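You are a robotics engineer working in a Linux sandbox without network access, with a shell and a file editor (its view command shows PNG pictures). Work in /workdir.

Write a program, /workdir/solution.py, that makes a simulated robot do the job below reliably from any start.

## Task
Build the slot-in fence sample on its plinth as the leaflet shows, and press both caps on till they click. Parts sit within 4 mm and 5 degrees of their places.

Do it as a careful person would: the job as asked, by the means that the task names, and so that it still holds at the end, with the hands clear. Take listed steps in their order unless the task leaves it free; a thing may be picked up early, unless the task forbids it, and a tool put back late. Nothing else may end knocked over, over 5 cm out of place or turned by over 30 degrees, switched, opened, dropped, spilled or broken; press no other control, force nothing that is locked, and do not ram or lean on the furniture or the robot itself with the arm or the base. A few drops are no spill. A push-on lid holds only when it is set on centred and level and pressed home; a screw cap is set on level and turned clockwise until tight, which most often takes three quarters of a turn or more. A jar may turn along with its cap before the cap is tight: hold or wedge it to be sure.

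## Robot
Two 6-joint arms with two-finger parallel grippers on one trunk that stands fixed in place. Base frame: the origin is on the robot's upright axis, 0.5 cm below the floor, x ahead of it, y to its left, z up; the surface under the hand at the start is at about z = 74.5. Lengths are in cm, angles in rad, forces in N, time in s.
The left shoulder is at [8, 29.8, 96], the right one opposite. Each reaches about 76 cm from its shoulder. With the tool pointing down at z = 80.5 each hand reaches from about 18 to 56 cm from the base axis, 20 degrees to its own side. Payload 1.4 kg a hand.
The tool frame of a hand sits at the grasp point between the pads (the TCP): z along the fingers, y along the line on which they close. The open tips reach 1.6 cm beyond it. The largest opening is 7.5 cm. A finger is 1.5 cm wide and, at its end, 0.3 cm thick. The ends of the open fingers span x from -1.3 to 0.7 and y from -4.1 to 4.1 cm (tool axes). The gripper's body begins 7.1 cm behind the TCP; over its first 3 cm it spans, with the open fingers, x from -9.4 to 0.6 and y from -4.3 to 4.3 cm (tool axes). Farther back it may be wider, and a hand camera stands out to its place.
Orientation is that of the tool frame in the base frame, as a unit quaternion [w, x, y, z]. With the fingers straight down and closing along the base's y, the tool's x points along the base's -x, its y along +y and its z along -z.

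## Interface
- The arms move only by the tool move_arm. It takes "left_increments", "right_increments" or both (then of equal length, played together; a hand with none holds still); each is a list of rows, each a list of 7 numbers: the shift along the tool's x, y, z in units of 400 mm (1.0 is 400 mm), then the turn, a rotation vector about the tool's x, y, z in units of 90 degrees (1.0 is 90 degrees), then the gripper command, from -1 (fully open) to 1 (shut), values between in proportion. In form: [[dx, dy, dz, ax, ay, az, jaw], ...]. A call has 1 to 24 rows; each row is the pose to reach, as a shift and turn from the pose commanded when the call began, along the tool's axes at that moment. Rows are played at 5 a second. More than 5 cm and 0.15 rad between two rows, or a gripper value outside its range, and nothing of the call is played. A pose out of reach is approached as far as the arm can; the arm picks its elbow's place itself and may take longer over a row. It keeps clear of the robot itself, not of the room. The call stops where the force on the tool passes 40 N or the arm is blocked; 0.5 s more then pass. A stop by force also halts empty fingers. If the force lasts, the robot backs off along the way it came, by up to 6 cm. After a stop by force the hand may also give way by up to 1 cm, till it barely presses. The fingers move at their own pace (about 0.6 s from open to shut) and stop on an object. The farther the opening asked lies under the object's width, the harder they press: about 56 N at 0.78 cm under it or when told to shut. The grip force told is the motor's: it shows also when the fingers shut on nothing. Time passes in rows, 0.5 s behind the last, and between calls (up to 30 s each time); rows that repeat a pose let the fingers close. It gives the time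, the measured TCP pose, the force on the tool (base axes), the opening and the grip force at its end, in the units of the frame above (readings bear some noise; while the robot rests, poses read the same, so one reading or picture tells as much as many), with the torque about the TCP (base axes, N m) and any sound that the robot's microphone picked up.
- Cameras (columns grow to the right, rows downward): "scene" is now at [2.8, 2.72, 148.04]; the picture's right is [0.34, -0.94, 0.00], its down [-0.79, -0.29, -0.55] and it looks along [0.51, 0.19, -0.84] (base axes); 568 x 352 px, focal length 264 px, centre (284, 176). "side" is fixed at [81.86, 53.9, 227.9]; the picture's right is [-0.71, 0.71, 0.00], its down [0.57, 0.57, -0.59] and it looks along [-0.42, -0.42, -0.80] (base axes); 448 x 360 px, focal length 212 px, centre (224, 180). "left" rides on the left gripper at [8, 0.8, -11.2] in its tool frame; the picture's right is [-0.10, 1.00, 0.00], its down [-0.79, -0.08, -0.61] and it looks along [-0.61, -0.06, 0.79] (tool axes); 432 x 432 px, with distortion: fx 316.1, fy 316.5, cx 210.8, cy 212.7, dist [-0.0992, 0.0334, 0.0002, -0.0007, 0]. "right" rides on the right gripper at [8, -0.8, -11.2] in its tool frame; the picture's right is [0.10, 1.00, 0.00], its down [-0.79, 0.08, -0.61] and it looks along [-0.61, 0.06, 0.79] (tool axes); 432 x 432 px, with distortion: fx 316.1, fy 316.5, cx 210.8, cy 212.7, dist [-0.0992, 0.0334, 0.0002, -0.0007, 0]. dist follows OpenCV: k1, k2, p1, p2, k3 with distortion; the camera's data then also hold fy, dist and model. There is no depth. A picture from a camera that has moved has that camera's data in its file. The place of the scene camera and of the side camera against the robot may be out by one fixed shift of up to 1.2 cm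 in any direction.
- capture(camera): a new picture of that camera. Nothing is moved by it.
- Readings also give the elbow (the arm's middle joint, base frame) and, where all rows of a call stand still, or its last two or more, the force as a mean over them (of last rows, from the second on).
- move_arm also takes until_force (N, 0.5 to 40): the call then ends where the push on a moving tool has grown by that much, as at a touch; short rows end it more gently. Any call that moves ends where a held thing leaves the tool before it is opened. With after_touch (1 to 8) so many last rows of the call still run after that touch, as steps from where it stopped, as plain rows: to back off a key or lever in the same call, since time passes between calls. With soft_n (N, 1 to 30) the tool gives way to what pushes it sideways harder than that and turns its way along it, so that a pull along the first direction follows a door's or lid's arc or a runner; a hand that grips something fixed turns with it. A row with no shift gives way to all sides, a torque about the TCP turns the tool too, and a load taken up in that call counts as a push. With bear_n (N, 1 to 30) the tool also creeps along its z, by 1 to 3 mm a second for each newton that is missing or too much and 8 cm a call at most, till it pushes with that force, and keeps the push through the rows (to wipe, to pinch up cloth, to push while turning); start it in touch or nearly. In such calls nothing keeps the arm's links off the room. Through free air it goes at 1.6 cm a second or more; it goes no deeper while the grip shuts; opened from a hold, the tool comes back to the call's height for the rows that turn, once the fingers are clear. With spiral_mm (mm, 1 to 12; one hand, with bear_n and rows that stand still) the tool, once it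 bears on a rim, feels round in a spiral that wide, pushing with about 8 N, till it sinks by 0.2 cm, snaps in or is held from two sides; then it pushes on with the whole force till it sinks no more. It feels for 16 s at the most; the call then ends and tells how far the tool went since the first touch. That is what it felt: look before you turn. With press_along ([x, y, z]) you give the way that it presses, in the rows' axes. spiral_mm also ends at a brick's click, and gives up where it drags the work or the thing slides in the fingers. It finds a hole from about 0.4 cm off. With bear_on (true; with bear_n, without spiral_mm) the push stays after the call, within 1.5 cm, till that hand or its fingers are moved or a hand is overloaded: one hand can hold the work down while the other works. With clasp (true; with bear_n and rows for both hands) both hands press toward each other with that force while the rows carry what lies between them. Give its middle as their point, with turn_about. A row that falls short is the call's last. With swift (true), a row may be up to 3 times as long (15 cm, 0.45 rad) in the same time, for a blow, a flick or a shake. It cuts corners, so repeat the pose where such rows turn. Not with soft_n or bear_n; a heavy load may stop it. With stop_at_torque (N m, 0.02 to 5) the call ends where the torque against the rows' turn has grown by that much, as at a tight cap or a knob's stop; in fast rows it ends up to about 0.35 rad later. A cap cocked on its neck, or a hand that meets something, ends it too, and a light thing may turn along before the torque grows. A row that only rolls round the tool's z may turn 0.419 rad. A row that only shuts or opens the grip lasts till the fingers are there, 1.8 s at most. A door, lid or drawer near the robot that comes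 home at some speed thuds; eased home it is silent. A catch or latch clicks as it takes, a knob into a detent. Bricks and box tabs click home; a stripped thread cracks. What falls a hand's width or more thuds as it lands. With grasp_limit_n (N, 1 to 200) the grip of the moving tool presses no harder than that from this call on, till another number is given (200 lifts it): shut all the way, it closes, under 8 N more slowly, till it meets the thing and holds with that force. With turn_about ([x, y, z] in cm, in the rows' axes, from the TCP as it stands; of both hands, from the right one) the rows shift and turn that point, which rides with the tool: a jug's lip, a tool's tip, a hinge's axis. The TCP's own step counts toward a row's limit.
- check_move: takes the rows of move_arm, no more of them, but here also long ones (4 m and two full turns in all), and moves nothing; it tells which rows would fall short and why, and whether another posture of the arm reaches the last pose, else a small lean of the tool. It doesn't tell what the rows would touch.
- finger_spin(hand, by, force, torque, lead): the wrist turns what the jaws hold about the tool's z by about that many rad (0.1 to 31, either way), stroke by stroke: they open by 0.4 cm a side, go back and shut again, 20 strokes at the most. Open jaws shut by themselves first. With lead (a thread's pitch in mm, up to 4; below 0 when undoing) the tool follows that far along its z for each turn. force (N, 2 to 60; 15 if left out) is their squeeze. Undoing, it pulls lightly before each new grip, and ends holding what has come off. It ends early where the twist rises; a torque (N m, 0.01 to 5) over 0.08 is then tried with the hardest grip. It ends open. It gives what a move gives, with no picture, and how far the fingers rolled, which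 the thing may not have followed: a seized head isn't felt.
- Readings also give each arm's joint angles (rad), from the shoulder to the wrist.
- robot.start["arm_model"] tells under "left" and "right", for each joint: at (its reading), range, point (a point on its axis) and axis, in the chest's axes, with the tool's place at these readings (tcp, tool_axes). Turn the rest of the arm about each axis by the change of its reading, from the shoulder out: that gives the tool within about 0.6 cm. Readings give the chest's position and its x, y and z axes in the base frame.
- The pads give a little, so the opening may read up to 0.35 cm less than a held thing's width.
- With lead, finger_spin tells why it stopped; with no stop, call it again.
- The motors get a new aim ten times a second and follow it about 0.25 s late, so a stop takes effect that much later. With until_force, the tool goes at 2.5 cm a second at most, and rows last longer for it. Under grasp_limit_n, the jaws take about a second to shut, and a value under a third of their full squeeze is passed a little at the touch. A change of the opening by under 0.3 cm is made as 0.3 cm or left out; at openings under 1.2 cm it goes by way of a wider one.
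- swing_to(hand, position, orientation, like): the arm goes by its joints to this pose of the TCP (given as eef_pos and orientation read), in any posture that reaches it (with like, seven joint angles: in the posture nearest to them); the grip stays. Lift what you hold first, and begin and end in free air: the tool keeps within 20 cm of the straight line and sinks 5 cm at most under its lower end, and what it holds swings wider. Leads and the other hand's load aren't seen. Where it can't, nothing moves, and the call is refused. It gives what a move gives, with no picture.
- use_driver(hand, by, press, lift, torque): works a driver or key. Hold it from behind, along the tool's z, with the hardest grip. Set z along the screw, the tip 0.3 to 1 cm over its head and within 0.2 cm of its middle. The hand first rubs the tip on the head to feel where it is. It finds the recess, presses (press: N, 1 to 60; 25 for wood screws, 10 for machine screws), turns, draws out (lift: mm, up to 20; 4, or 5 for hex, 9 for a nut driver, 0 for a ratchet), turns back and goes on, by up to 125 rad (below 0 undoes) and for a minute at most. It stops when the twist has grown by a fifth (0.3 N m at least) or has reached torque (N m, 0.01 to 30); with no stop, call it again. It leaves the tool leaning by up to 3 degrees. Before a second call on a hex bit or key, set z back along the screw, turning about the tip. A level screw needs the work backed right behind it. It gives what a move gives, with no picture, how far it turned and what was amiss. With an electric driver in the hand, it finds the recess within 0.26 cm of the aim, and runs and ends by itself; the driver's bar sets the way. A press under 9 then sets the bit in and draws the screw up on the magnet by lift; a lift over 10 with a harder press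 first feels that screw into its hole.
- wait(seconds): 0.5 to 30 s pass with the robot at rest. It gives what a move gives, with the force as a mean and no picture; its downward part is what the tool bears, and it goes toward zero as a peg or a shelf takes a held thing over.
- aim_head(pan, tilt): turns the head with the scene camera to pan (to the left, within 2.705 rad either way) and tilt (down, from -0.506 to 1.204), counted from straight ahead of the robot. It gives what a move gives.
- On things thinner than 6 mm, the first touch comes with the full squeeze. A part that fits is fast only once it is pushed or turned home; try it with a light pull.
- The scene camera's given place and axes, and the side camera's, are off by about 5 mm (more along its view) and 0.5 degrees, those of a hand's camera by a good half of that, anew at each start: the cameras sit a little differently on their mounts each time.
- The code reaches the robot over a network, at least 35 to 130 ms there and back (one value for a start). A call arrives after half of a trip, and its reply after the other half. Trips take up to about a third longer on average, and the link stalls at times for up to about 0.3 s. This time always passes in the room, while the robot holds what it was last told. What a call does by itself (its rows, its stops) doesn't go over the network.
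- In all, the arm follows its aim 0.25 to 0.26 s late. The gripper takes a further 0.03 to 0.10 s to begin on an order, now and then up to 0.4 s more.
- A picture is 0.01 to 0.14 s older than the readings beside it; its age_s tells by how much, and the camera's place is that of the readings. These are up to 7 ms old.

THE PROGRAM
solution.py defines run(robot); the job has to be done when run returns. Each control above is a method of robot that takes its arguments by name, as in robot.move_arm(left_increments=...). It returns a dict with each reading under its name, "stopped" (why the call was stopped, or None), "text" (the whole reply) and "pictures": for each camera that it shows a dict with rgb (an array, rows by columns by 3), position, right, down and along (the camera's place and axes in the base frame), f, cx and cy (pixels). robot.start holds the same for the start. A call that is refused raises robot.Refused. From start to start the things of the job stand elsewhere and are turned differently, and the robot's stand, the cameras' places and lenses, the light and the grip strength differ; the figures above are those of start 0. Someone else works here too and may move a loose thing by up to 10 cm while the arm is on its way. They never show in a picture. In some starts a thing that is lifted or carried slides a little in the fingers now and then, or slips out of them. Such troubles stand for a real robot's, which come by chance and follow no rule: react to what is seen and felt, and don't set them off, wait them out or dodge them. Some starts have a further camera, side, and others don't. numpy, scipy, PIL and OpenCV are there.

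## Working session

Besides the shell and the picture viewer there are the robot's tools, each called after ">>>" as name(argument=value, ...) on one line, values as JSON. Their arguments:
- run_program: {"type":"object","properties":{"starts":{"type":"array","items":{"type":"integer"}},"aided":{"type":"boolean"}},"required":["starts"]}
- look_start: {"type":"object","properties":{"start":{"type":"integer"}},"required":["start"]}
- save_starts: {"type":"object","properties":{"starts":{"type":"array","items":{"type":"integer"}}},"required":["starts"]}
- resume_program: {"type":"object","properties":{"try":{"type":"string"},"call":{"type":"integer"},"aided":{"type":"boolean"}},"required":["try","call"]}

Start 0 reads:
clock: 0.0
left_eef_pos: [32.77, 27.32, 97.07]
left_orientation: [0.006, 0.001, 1.0, -0.002]
left_wrist_force: [-0.2, 0.9, -0.2]
left_wrist_torque: [0.02, 0.0, -0.01]
left_opening: 7.5
left_grasp_force: 0.1
left_joint angles: [0.084, 0.145, 0.0, 1.705, 1.279, 1.567, 0.082]
left_elbow: [11.81, 29.49, 122.08]
right_eef_pos: [27.48, -2.37, 97.03]
right_orientation: [0.01, -0.001, 1.0, 0.004]
right_wrist_force: [0.3, 0.1, 0.1]
right_wrist_torque: [0.02, 0.04, 0.0]
right_opening: 7.5
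right_grasp_force: 0.0
right_joint angles: [0.822, 0.396, 0.0, 1.382, 1.344, 1.578, 0.819]
right_elbow: [14.3, -21.09, 120.3]
chest position: [0.02, 0.01, 96.01]
chest axes: [[1.0, -0.0004, 0.0], [0.0004, 1.0, 0.0], [0.0, 0.0, 1.0]]
head pan, tilt: [0.353, 0.991]
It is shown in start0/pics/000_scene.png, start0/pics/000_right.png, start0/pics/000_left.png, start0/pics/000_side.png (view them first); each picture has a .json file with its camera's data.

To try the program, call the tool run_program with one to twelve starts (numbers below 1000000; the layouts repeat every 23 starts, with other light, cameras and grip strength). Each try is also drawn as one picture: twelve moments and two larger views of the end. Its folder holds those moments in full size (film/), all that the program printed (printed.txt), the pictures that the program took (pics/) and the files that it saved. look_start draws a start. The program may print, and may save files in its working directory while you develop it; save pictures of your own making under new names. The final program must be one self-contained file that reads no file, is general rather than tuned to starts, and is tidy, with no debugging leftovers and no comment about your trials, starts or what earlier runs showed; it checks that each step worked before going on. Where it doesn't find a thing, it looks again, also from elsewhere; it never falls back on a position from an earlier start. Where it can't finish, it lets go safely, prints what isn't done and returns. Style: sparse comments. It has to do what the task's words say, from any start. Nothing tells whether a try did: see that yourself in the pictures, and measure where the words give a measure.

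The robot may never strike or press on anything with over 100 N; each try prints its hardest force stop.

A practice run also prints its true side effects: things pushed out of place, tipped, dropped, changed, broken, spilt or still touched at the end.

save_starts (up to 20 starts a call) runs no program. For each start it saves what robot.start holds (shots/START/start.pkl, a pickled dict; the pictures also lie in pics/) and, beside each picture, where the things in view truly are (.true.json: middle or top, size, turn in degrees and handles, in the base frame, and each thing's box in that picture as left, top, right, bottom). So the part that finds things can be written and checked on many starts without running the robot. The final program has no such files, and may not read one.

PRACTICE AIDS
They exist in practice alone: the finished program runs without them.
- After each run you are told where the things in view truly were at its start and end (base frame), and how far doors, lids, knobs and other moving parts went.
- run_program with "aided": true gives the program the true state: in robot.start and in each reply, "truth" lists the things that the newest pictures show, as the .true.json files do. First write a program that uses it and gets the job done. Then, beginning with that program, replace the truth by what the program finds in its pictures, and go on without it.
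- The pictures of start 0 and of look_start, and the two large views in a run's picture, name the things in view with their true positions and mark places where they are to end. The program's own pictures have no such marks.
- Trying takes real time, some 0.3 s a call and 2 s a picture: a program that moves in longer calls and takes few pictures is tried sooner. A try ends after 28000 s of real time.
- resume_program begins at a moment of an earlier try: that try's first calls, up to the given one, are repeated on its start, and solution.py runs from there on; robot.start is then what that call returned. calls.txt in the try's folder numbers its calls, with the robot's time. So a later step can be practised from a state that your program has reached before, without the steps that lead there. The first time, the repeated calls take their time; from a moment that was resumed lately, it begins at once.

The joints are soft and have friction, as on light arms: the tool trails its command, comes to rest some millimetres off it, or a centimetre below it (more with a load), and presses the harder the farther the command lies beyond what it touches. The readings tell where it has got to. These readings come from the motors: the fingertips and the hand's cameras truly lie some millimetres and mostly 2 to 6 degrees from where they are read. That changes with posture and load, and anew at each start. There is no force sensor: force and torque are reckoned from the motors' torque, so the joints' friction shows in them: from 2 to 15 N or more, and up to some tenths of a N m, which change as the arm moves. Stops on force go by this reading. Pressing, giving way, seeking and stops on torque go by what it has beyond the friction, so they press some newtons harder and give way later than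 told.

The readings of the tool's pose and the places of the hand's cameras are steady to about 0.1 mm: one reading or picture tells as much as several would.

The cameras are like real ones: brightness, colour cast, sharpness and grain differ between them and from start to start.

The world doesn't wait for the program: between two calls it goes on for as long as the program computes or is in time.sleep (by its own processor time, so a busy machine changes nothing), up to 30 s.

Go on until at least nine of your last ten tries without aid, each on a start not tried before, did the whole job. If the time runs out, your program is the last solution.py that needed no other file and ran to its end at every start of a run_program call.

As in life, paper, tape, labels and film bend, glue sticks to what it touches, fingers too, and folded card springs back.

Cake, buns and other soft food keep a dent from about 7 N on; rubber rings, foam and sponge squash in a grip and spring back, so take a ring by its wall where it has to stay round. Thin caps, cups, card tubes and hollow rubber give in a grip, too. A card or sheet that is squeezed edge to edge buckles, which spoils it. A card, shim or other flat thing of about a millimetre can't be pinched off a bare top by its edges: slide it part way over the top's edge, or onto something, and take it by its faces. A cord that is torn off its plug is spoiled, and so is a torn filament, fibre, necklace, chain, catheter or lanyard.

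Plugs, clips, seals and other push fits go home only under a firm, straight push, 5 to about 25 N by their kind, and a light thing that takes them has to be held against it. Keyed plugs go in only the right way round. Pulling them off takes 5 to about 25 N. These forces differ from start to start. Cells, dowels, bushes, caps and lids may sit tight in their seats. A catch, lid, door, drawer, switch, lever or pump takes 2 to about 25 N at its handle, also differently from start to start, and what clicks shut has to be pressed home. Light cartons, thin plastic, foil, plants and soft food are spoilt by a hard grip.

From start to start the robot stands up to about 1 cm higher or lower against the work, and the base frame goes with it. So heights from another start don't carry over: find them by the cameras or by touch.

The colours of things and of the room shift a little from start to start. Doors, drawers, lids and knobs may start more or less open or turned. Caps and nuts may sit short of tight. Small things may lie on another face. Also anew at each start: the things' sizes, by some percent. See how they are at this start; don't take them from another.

```bash
cd /workdir; ls -laR . | head -50; cat start0/pics/*.json; python3 -V; nproc; free -g
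```

```text
.:
total 16
drwxr-xr-x  4 agent agent 4096 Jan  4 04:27 .
drwxr-xr-x 22 root  root  4096 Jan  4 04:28 ..
drwxr-xr-x  2 agent agent 4096 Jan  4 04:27 pics
drwxr-xr-x  3 agent agent 4096 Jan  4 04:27 start0

./pics:
total 8
drwxr-xr-x 2 agent agent 4096 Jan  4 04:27 .
drwxr-xr-x 4 agent agent 4096 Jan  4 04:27 ..

./start0:
total 12
drwxr-xr-x 3 agent agent 4096 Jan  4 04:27 .
drwxr-xr-x 4 agent agent 4096 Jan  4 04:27 ..
drwxr-xr-x 2 agent agent 4096 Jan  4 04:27 pics

./start0/pics:
total 1096
drwxr-xr-x 2 agent agent   4096 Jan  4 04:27 .
drwxr-xr-x 3 agent agent   4096 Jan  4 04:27 ..
-rw-r--r-- 1 agent agent    277 Jan  1  1970 000_left.json
-rw-r--r-- 1 agent agent 258074 Jan  1  1970 000_left.png
-rw-r--r-- 1 agent agent    274 Jan  1  1970 000_right.json
-rw-r--r-- 1 agent agent 242636 Jan  1  1970 000_right.png
-rw-r--r-- 1 agent agent    193 Jan  1  1970 000_scene.json
-rw-r--r-- 1 agent agent 303095 Jan  1  1970 000_scene.png
-rw-r--r-- 1 agent agent    194 Jan  1  1970 000_side.json
-rw-r--r-- 1 agent agent 282643 Jan  1  1970 000_side.png
{"position": [24.51, 28.14, 108.28], "right": [0.1023, 0.9948, -0.0022], "down": [0.7808, -0.0788, 0.6198], "along": [0.6164, -0.0652, -0.7847], "f": 316.1, "cx": 210.8, "cy": 212.7, "fy": 316.5, "dist": [-0.0992, 0.0334, 0.0002, -0.0007, 0], "model": "radial", "age_s": 0.079}{"position": [19.26, -3.15, 107.96], "right": [-0.0966, 0.9953, 0.008], "down": [0.7769, 0.0705, 0.6256], "along": [0.6222, 0.0666, -0.7801], "f": 316.1, "cx": 210.8, "cy": 212.7, "fy": 316.5, "dist": [-0.0992, 0.0334, 0.0002, -0.0007, 0], "model": "radial", "age_s": 0.082}{"position": [2.8, 2.72, 148.04], "right": [0.3442, -0.9389, 0.0], "down": [-0.7854, -0.2879, -0.5479], "along": [0.5144, 0.1886, -0.8365], "f": 263.8, "cx": 284.0, "cy":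 176.0, "age_s": 0.101}{"position": [81.86, 53.9, 227.9], "right": [-0.7071, 0.7071, 0.0], "down": [0.5691, 0.5691, -0.5936], "along": [-0.4197, -0.4197, -0.8048], "f": 212.2, "cx": 224.0, "cy": 180.0, "age_s": 0.105}Python 3.13.15
2
               total        used        free      shared  buff/cache   available
Mem:               3           0           3           0           0           3
Swap:              0           0           0
```

View /workdir/start0/pics/000_scene.png

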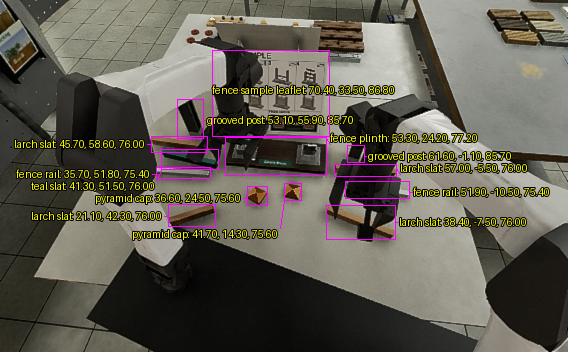

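View /workdir/start0/pics/000_right.png

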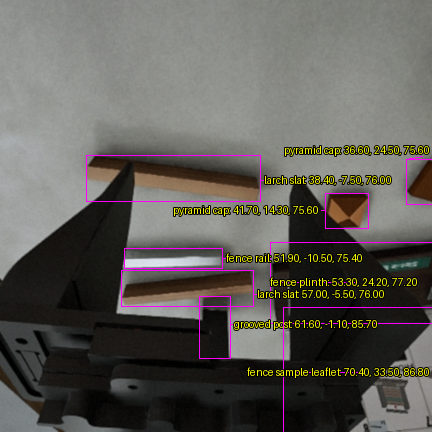

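View /workdir/start0/pics/000_left.png

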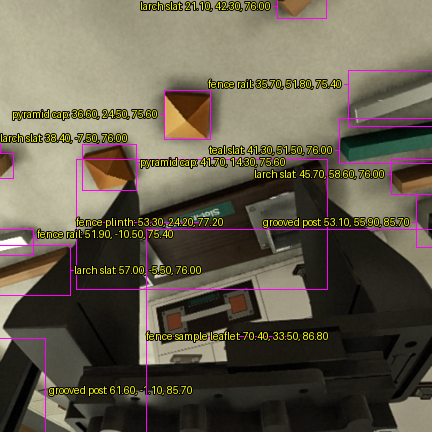

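View /workdir/start0/pics/000_side.png

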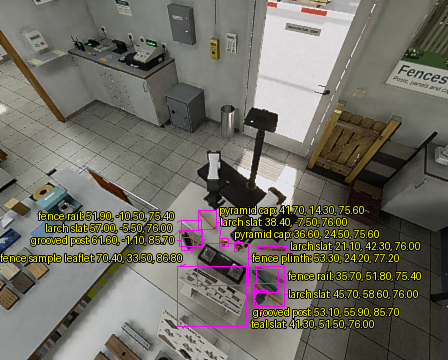

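>>> save_starts(starts=[0,1,2,3,4,5,6,7,8,9,10,11,12,13,14,15,16,17,18,19])

```text
shots/0: start.pkl, pics/000_scene.true.json, pics/000_right.true.json, pics/000_left.true.json, pics/000_side.true.json
shots/1: start.pkl, pics/000_scene.true.json, pics/000_right.true.json, pics/000_left.true.json, pics/000_side.true.json
shots/2: start.pkl, pics/000_scene.true.json, pics/000_right.true.json, pics/000_left.true.json, pics/000_side.true.json
shots/3: start.pkl, pics/000_scene.true.json, pics/000_right.true.json, pics/000_left.true.json, pics/000_side.true.json
shots/4: start.pkl, pics/000_scene.true.json, pics/000_right.true.json, pics/000_left.true.json, pics/000_side.true.json
shots/5: start.pkl, pics/000_scene.true.json, pics/000_right.true.json, pics/000_left.true.json, pics/000_side.true.json
shots/6: start.pkl, pics/000_scene.true.json, pics/000_right.true.json, pics/000_left.true.json, pics/000_side.true.json
shots/7: start.pkl, pics/000_scene.true.json, pics/000_right.true.json, pics/000_left.true.json, pics/000_side.true.json
shots/8: start.pkl, pics/000_scene.true.json, pics/000_right.true.json, pics/000_left.true.json, pics/000_side.true.json
shots/9: start.pkl, pics/000_scene.true.json, pics/000_right.true.json, pics/000_left.true.json, pics/000_side.true.json
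shots/10: start.pkl, pics/000_scene.true.json, pics/000_right.true.json, pics/000_left.true.json, pics/000_side.true.json
shots/11: start.pkl, pics/000_scene.true.json, pics/000_right.true.json, pics/000_left.true.json, pics/000_side.true.json
shots/12: start.pkl, pics/000_scene.true.json, pics/000_right.true.json, pics/000_left.true.json, pics/000_side.true.json
shots/13: start.pkl, pics/000_scene.true.json, pics/000_right.true.json, pics/000_left.true.json, pics/000_side.true.json
shots/14: start.pkl, pics/000_scene.true.json, pics/000_right.true.json, pics/000_left.true.json, pics/000_side.true.json
shots/15: start.pkl, pics/000_scene.true.json, pics/000_right.true.json, pics/000_left.true.json, pics/000_side.true.json
shots/16: start.pkl, pics/000_scene.true.json, pics/000_right.true.json, pics/000_left.true.json, pics/000_side.true.json
shots/17: start.pkl, pics/000_scene.true.json, pics/000_right.true.json, pics/000_left.true.json, pics/000_side.true.json
shots/18: start.pkl, pics/000_scene.true.json, pics/000_right.true.json, pics/000_left.true.json, pics/000_side.true.json
shots/19: start.pkl, pics/000_scene.true.json, pics/000_right.true.json, pics/000_left.true.json, pics/000_side.true.json
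```

>>> look_start(start=1)

```text
clock: 0.0
left_eef_pos: [32.01, 23.44, 96.07]
left_orientation: [0.006, 0.0, 1.0, 0.0]
left_wrist_force: [-1.3, -0.1, 0.2]
left_wrist_torque: [0.0, 0.0, -0.01]
left_opening: 7.5
left_grasp_force: 0.0
left_joint angles: [0.215, 0.14, 0.0, 1.751, 1.241, 1.574, 0.213]
left_elbow: [11.52, 28.79, 122.1]
right_eef_pos: [32.56, -8.25, 96.18]
right_orientation: [0.006, 0.0, 1.0, -0.001]
right_wrist_force: [-0.7, 0.2, 0.8]
right_wrist_torque: [-0.02, -0.01, 0.0]
right_opening: 7.5
right_grasp_force: 0.1
right_joint angles: [0.616, 0.405, 0.0, 1.407, 1.321, 1.578, 0.616]
right_elbow: [16.11, -22.8, 120.31]
chest position: [-0.0, 0.0, 95.99]
chest axes: [[1.0, -0.0001, 0.0], [0.0001, 1.0, 0.0], [0.0, 0.0, 1.0]]
head pan, tilt: [-0.012, 1.044]
pictures: runs/002_start1/pics/000_scene.png, runs/002_start1/pics/000_right.png, runs/002_start1/pics/000_left.png, runs/002_start1/pics/000_side.png
```

```bash
cd /workdir; ls shots/0 shots/0/pics; cat shots/0/pics/000_scene.true.json; python3 -c "
import pickle
s=pickle.load(open('shots/0/start.pkl','rb'))
for k,v in s.items():
    if k=='pictures':
        for c,p in v.items(): print(c,{a:(b if a!='rgb' else b.shape) for a,b in p.items()})
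    else: print(k,repr(v))
"; pip list 2>/dev/null
```

```text
shots/0:
pics
start.pkl

shots/0/pics:
000_left.json
000_left.png
000_left.true.json
000_right.json
000_right.png
000_right.true.json
000_scene.json
000_scene.png
000_scene.true.json
000_side.json
000_side.png
000_side.true.json
{"time_s": 0.0, "things": [{"name": "fence plinth", "centre": [53.3, 24.2, 77.2], "size": [33.5, 11.8, 5.4], "yaw": -76.0, "tilt": 0, "foot_top_z": [74.5, 79.9], "box": [225, 137, 326, 175]}, {"name": "grooved post", "centre": [53.1, 55.9, 85.7], "size": [3.9, 3.9, 22.4], "yaw": -74.0, "tilt": 0, "foot_top_z": [74.5, 96.9], "box": [177, 99, 203, 138]}, {"name": "grooved post", "centre": [61.6, -1.1, 85.7], "size": [3.9, 3.9, 22.4], "yaw": -93.0, "tilt": 0, "foot_top_z": [74.5, 96.9], "box": [347, 145, 364, 162]}, {"name": "fence rail", "centre": [35.7, 51.8, 75.4], "size": [19.6, 1.8, 1.8], "yaw": -75.0, "tilt": 0, "foot_top_z": [74.5, 76.3], "box": [156, 167, 210, 178]}, {"name": "larch slat", "centre": [38.4, -7.5, 76.0], "size": [19.6, 1.8, 3.0], "yaw": -94.0, "tilt": 0, "foot_top_z": [74.5, 77.5], "box": [326, 205, 395, 239]}, {"name": "larch slat", "centre": [21.1, 42.3, 76.0], "size": [19.6, 1.8, 3.0], "yaw": -49.0, "tilt": 0, "foot_top_z": [74.5, 77.5], "box": [168, 204, 215, 226]}, {"name": "larch slat", "centre": [57.0, -5.5, 76.0], "size": [19.6, 1.8, 3.0], "yaw": -76.0, "tilt": 0, "foot_top_z": [74.5, 77.5], "box": [334, 164, 396, 176]}, {"name": "teal slat", "centre": [41.3, 51.5, 76.0], "size": [19.6, 1.8, 3.0], "yaw": -85.0, "tilt": 0, "foot_top_z": [74.5, 77.5], "box": [161, 149, 218, 169]}, {"name": "larch slat", "centre": [45.7, 58.6, 76.0], "size": [19.6, 1.8, 3.0], "yaw": -79.0, "tilt": 0, "foot_top_z": [74.5, 77.5], "box": [151, 136, 207, 152]}, {"name": "fence rail",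 "centre": [51.9, -10.5, 75.4], "size": [19.6, 1.8, 1.8], "yaw": -83.0, "tilt": 0, "foot_top_z": [74.5, 76.3], "box": [345, 181, 409, 198]}, {"name": "pyramid cap", "centre": [36.6, 24.5, 75.6], "size": [4.6, 4.6, 2.2], "yaw": -101.0, "tilt": 0, "foot_top_z": [74.5, 76.7], "box": [247, 186, 267, 205]}, {"name": "pyramid cap", "centre": [41.7, 14.3, 75.6], "size": [4.6, 4.6, 2.2], "yaw": -83.0, "tilt": 0, "foot_top_z": [74.5, 76.7], "box": [284, 183, 301, 200]}, {"name": "fence sample leaflet", "centre": [70.4, 33.5, 86.8], "size": [38.9, 17.8, 24.6], "yaw": -73.0, "tilt": 0, "foot_top_z": [74.5, 99.1], "box": [212, 50, 329, 136]}]}stopped None
text 'clock: 0.0\nleft_eef_pos: [32.77, 27.32, 97.07]\nleft_orientation: [0.006, 0.001, 1.0, -0.002]\nleft_wrist_force: [-0.2, 0.9, -0.2]\nleft_wrist_torque: [0.02, 0.0, -0.01]\nleft_opening: 7.5\nleft_grasp_force: 0.1\nleft_joint angles: [0.084, 0.145, 0.0, 1.705, 1.279, 1.567, 0.082]\nleft_elbow: [11.81, 29.49, 122.08]\nright_eef_pos: [27.48, -2.37, 97.03]\nright_orientation: [0.01, -0.001, 1.0, 0.004]\nright_wrist_force: [0.3, 0.1, 0.1]\nright_wrist_torque: [0.02, 0.04, 0.0]\nright_opening: 7.5\nright_grasp_force: 0.0\nright_joint angles: [0.822, 0.396, 0.0, 1.382, 1.344, 1.578, 0.819]\nright_elbow: [14.3, -21.09, 120.3]\nchest position: [0.02, 0.01, 96.01]\nchest axes: [[1.0, -0.0004, 0.0], [0.0004, 1.0, 0.0], [0.0, 0.0, 1.0]]\nhead pan, tilt: [0.353, 0.991]'
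clock 0.0
left_eef_pos [32.77, 27.32, 97.07]
left_orientation [0.006, 0.001, 1.0, -0.002]
left_wrist_force [-0.2, 0.9, -0.2]
left_wrist_torque [0.02, 0.0, -0.01]
left_opening 7.5
left_grasp_force 0.1
left_joint angles [0.084, 0.145, 0.0, 1.705, 1.279, 1.567, 0.082]
left_elbow [11.81, 29.49, 122.08]
right_eef_pos [27.48, -2.37, 97.03]
right_orientation [0.01, -0.001, 1.0, 0.004]
right_wrist_force [0.3, 0.1, 0.1]
right_wrist_torque [0.02, 0.04, 0.0]
right_opening 7.5
right_grasp_force 0.0
right_joint angles [0.822, 0.396, 0.0, 1.382, 1.344, 1.578, 0.819]
right_elbow [14.3, -21.09, 120.3]
chest position [0.02, 0.01, 96.01]
chest axes [[1.0, -0.0004, 0.0], [0.0004, 1.0, 0.0], [0.0, 0.0, 1.0]]
head pan, tilt [0.353, 0.991]
scene {'position': array([  2.8 ,   2.72, 148.04]), 'right': array([ 0.3442, -0.9389,  0.    ]), 'down': array([-0.7854, -0.2879, -0.5479]), 'along': array([ 0.5144,  0.1886, -0.8365]), 'f': 263.8, 'cx': 284.0, 'cy': 176.0, 'age_s': 0.101, 'rgb': (352, 568, 3)}
right {'position': array([ 19.26,  -3.15, 107.96]), 'right': array([-0.0966,  0.9953,  0.008 ]), 'down': array([0.7769, 0.0705, 0.6256]), 'along': array([ 0.6222,  0.0666, -0.7801]), 'f': 316.1, 'cx': 210.8, 'cy': 212.7, 'fy': 316.5, 'dist': array([-0.0992,  0.0334,  0.0002, -0.0007,  0.    ]), 'model': 'radial', 'age_s': 0.082, 'rgb': (432, 432, 3)}
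left {'position': array([ 24.51,  28.14, 108.28]), 'right': array([ 0.1023,  0.9948, -0.0022]), 'down': array([ 0.7808, -0.0788,  0.6198]), 'along': array([ 0.6164, -0.0652, -0.7847]), 'f': 316.1, 'cx': 210.8, 'cy': 212.7, 'fy': 316.5, 'dist': array([-0.0992,  0.0334,  0.0002, -0.0007,  0.    ]), 'model': 'radial', 'age_s': 0.079, 'rgb': (432, 432, 3)}
side {'position': array([ 81.86,  53.9 , 227.9 ]), 'right': array([-0.7071,  0.7071,  0.    ]), 'down': array([ 0.5691,  0.5691, -0.5936]), 'along': array([-0.4197, -0.4197, -0.8048]), 'f': 212.2, 'cx': 224.0, 'cy': 180.0, 'age_s': 0.105, 'rgb': (360, 448, 3)}
arm_model {'left': {'at': [0.0843, 0.14451, 0.0, 1.70606, 1.27933, 1.56783, 0.08238], 'range': [[-2.58309, 3.01942], [-1.53589, 2.05949], [0.0, 0.0], [0.03491, 3.05433], [-1.53589, 1.53589], [0.03491, 3.10669], [-2.05949, 2.05949]], 'point': [[6.0, 30.0, -4.09], [7.99, 29.83, 0.0], [7.99, 29.83, 0.0], [11.78, 29.51, 26.12], [36.9, 27.38, 25.13], [40.92, 27.05, 17.77], [37.02, 27.37, 14.2]], 'axis': [[0.0, 0.0, -1.0], [0.0843, 0.9964, 0.0], [0.0, 0.0, 0.0], [0.0843, 0.9964, 0.0], [0.0843, 0.9964, 0.0], [0.9964, -0.0843, 0.0117], [-0.0114, 0.004, 0.9999]], 'slides': [False, False, False, False, False, False, False], 'tcp': [32.77, 27.32, 1.05], 'tool_axes': [[-0.9999, 0.002, -0.0114], [0.002, 1.0, -0.004], [0.0114, -0.004, -0.9999]]}, 'right': {'at': [0.82153, 0.39671, 0.0, 1.38178, 1.34408, 1.57813, 0.81943], 'range': [[-2.58309, 3.01942], [-1.53589, 2.05949], [0.0, 0.0], [0.03491, 3.05433], [-1.53589, 1.53589], [0.03491, 3.10669], [-2.05949, 2.05949]], 'point': [[6.0, -30.0, -4.09], [7.36, -28.53, 0.0], [7.36, -28.53, 0.0], [14.31, -21.06, 24.35], [31.48, -2.6, 25.17], [34.27, 0.39, 17.85], [31.64, -2.47, 14.24]], 'axis': [[0.0, 0.0, 1.0], [-0.7322, 0.6811, 0.0], [0.0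, 0.0, 0.0], [-0.7322, 0.6811, 0.0], [-0.7322, 0.6811, 0.0], [-0.681, -0.7321, -0.0191], [0.0184, 0.0089, -0.9998]], 'slides': [False, False, False, False, False, False, False], 'tcp': [27.48, -2.36, 1.06], 'tool_axes': [[-0.9998, -0.002, -0.0184], [-0.0021, 1.0, 0.0089], [0.0184, 0.0089, -0.9998]]}}
```

>>> save_starts(starts=[20,21,22,23,24,25,26,27,28,29,30,31,32,33,34,35,36,37,38,39])

```text
shots/20: start.pkl, pics/000_scene.true.json, pics/000_right.true.json, pics/000_left.true.json, pics/000_side.true.json
shots/21: start.pkl, pics/000_scene.true.json, pics/000_right.true.json, pics/000_left.true.json, pics/000_side.true.json
shots/22: start.pkl, pics/000_scene.true.json, pics/000_right.true.json, pics/000_left.true.json, pics/000_side.true.json
shots/23: start.pkl, pics/000_scene.true.json, pics/000_right.true.json, pics/000_left.true.json, pics/000_side.true.json
shots/24: start.pkl, pics/000_scene.true.json, pics/000_right.true.json, pics/000_left.true.json, pics/000_side.true.json
shots/25: start.pkl, pics/000_scene.true.json, pics/000_right.true.json, pics/000_left.true.json, pics/000_side.true.json
shots/26: start.pkl, pics/000_scene.true.json, pics/000_right.true.json, pics/000_left.true.json, pics/000_side.true.json
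shots/27: start.pkl, pics/000_scene.true.json, pics/000_right.true.json, pics/000_left.true.json, pics/000_side.true.json
shots/28: start.pkl, pics/000_scene.true.json, pics/000_right.true.json, pics/000_left.true.json, pics/000_side.true.json
shots/29: start.pkl, pics/000_scene.true.json, pics/000_right.true.json, pics/000_left.true.json, pics/000_side.true.json
shots/30: start.pkl, pics/000_scene.true.json, pics/000_right.true.json, pics/000_left.true.json, pics/000_side.true.json
shots/31: start.pkl, pics/000_scene.true.json, pics/000_right.true.json, pics/000_left.true.json, pics/000_side.true.json
shots/32: start.pkl, pics/000_scene.true.json, pics/000_right.true.json, pics/000_left.true.json, pics/000_side.true.json
shots/33: start.pkl, pics/000_scene.true.json, pics/000_right.true.json, pics/000_left.true.json, pics/000_side.true.json
shots/34: start.pkl, pics/000_scene.true.json, pics/000_right.true.json, pics/000_left.true.json, pics/000_side.true.json
shots/35: start.pkl, pics/000_scene.true.json, pics/000_right.true.json, pics/000_left.true.json, pics/000_side.true.json
shots/36: start.pkl, pics/000_scene.true.json, pics/000_right.true.json, pics/000_left.true.json, pics/000_side.true.json
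shots/37: start.pkl, pics/000_scene.true.json, pics/000_right.true.json, pics/000_left.true.json, pics/000_side.true.json
shots/38: start.pkl, pics/000_scene.true.json, pics/000_right.true.json, pics/000_left.true.json, pics/000_side.true.json
shots/39: start.pkl, pics/000_scene.true.json, pics/000_right.true.json, pics/000_left.true.json, pics/000_side.true.json
```

```bash
cd /workdir; mkdir -p tools v; cat > tools/mont.py <<'E'
import sys,cv2,numpy as np
# usage: mont.py out cols scale files...
out,cols,sc=sys.argv[1],int(sys.argv[2]),float(sys.argv[3])
ims=[]
for f in sys.argv[4:]:
    im=cv2.imread(f); im=cv2.resize(im,None,fx=sc,fy=sc,interpolation=cv2.INTER_CUBIC if sc>1 else cv2.INTER_AREA)
    cv2.putText(im,'/'.join(f.split('/')[-3:]).replace('pics/','')[-28:],(3,12),cv2.FONT_HERSHEY_SIMPLEX,.42,(0,255,255),1)
    ims.append(im)
h=max(i.shape[0] for i in ims);w=max(i.shape[1] for i in ims)
rows=(len(ims)+cols-1)//cols
M=np.zeros((rows*h,cols*w,3),np.uint8)
for k,i in enumerate(ims): M[k//cols*h:k//cols*h+i.shape[0],k%cols*w:k%cols*w+i.shape[1]]=i
cv2.imwrite(out,M)
E
python3 tools/mont.py v/a.png 1 3 shots/0/pics/000_scene.png; python3 tools/mont.py v/b.png 3 1 $(for i in 1 2 3 4 5 6 7 8 9 10 11 12; do echo shots/$i/pics/000_scene.png; done); python3 -c "import cv2,scipy,numpy;print(cv2.__version__,scipy.__version__,numpy.__version__)"; python3 -c "import torch"; python3 -c "import sklearn";python3 -c "import matplotlib"; which gcc g++ cc
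```

```text
4.12.0 1.16.1 2.3.5Traceback (most recent call last):
  File "<string>", line 1, in <module>
    import torch
ModuleNotFoundError: No module named 'torch'
Traceback (most recent call last):
  File "<string>", line 1, in <module>
    import sklearn
ModuleNotFoundError: No module named 'sklearn'
Traceback (most recent call last):
  File "<string>", line 1, in <module>
    import matplotlib
ModuleNotFoundError: No module named 'matplotlib'
which: no gcc in (/usr/local/sbin:/usr/local/bin:/usr/sbin:/usr/bin:/sbin:/bin)
which: no g++ in (/usr/local/sbin:/usr/local/bin:/usr/sbin:/usr/bin:/sbin:/bin)
which: no cc in (/usr/local/sbin:/usr/local/bin:/usr/sbin:/usr/bin:/sbin:/bin)
```

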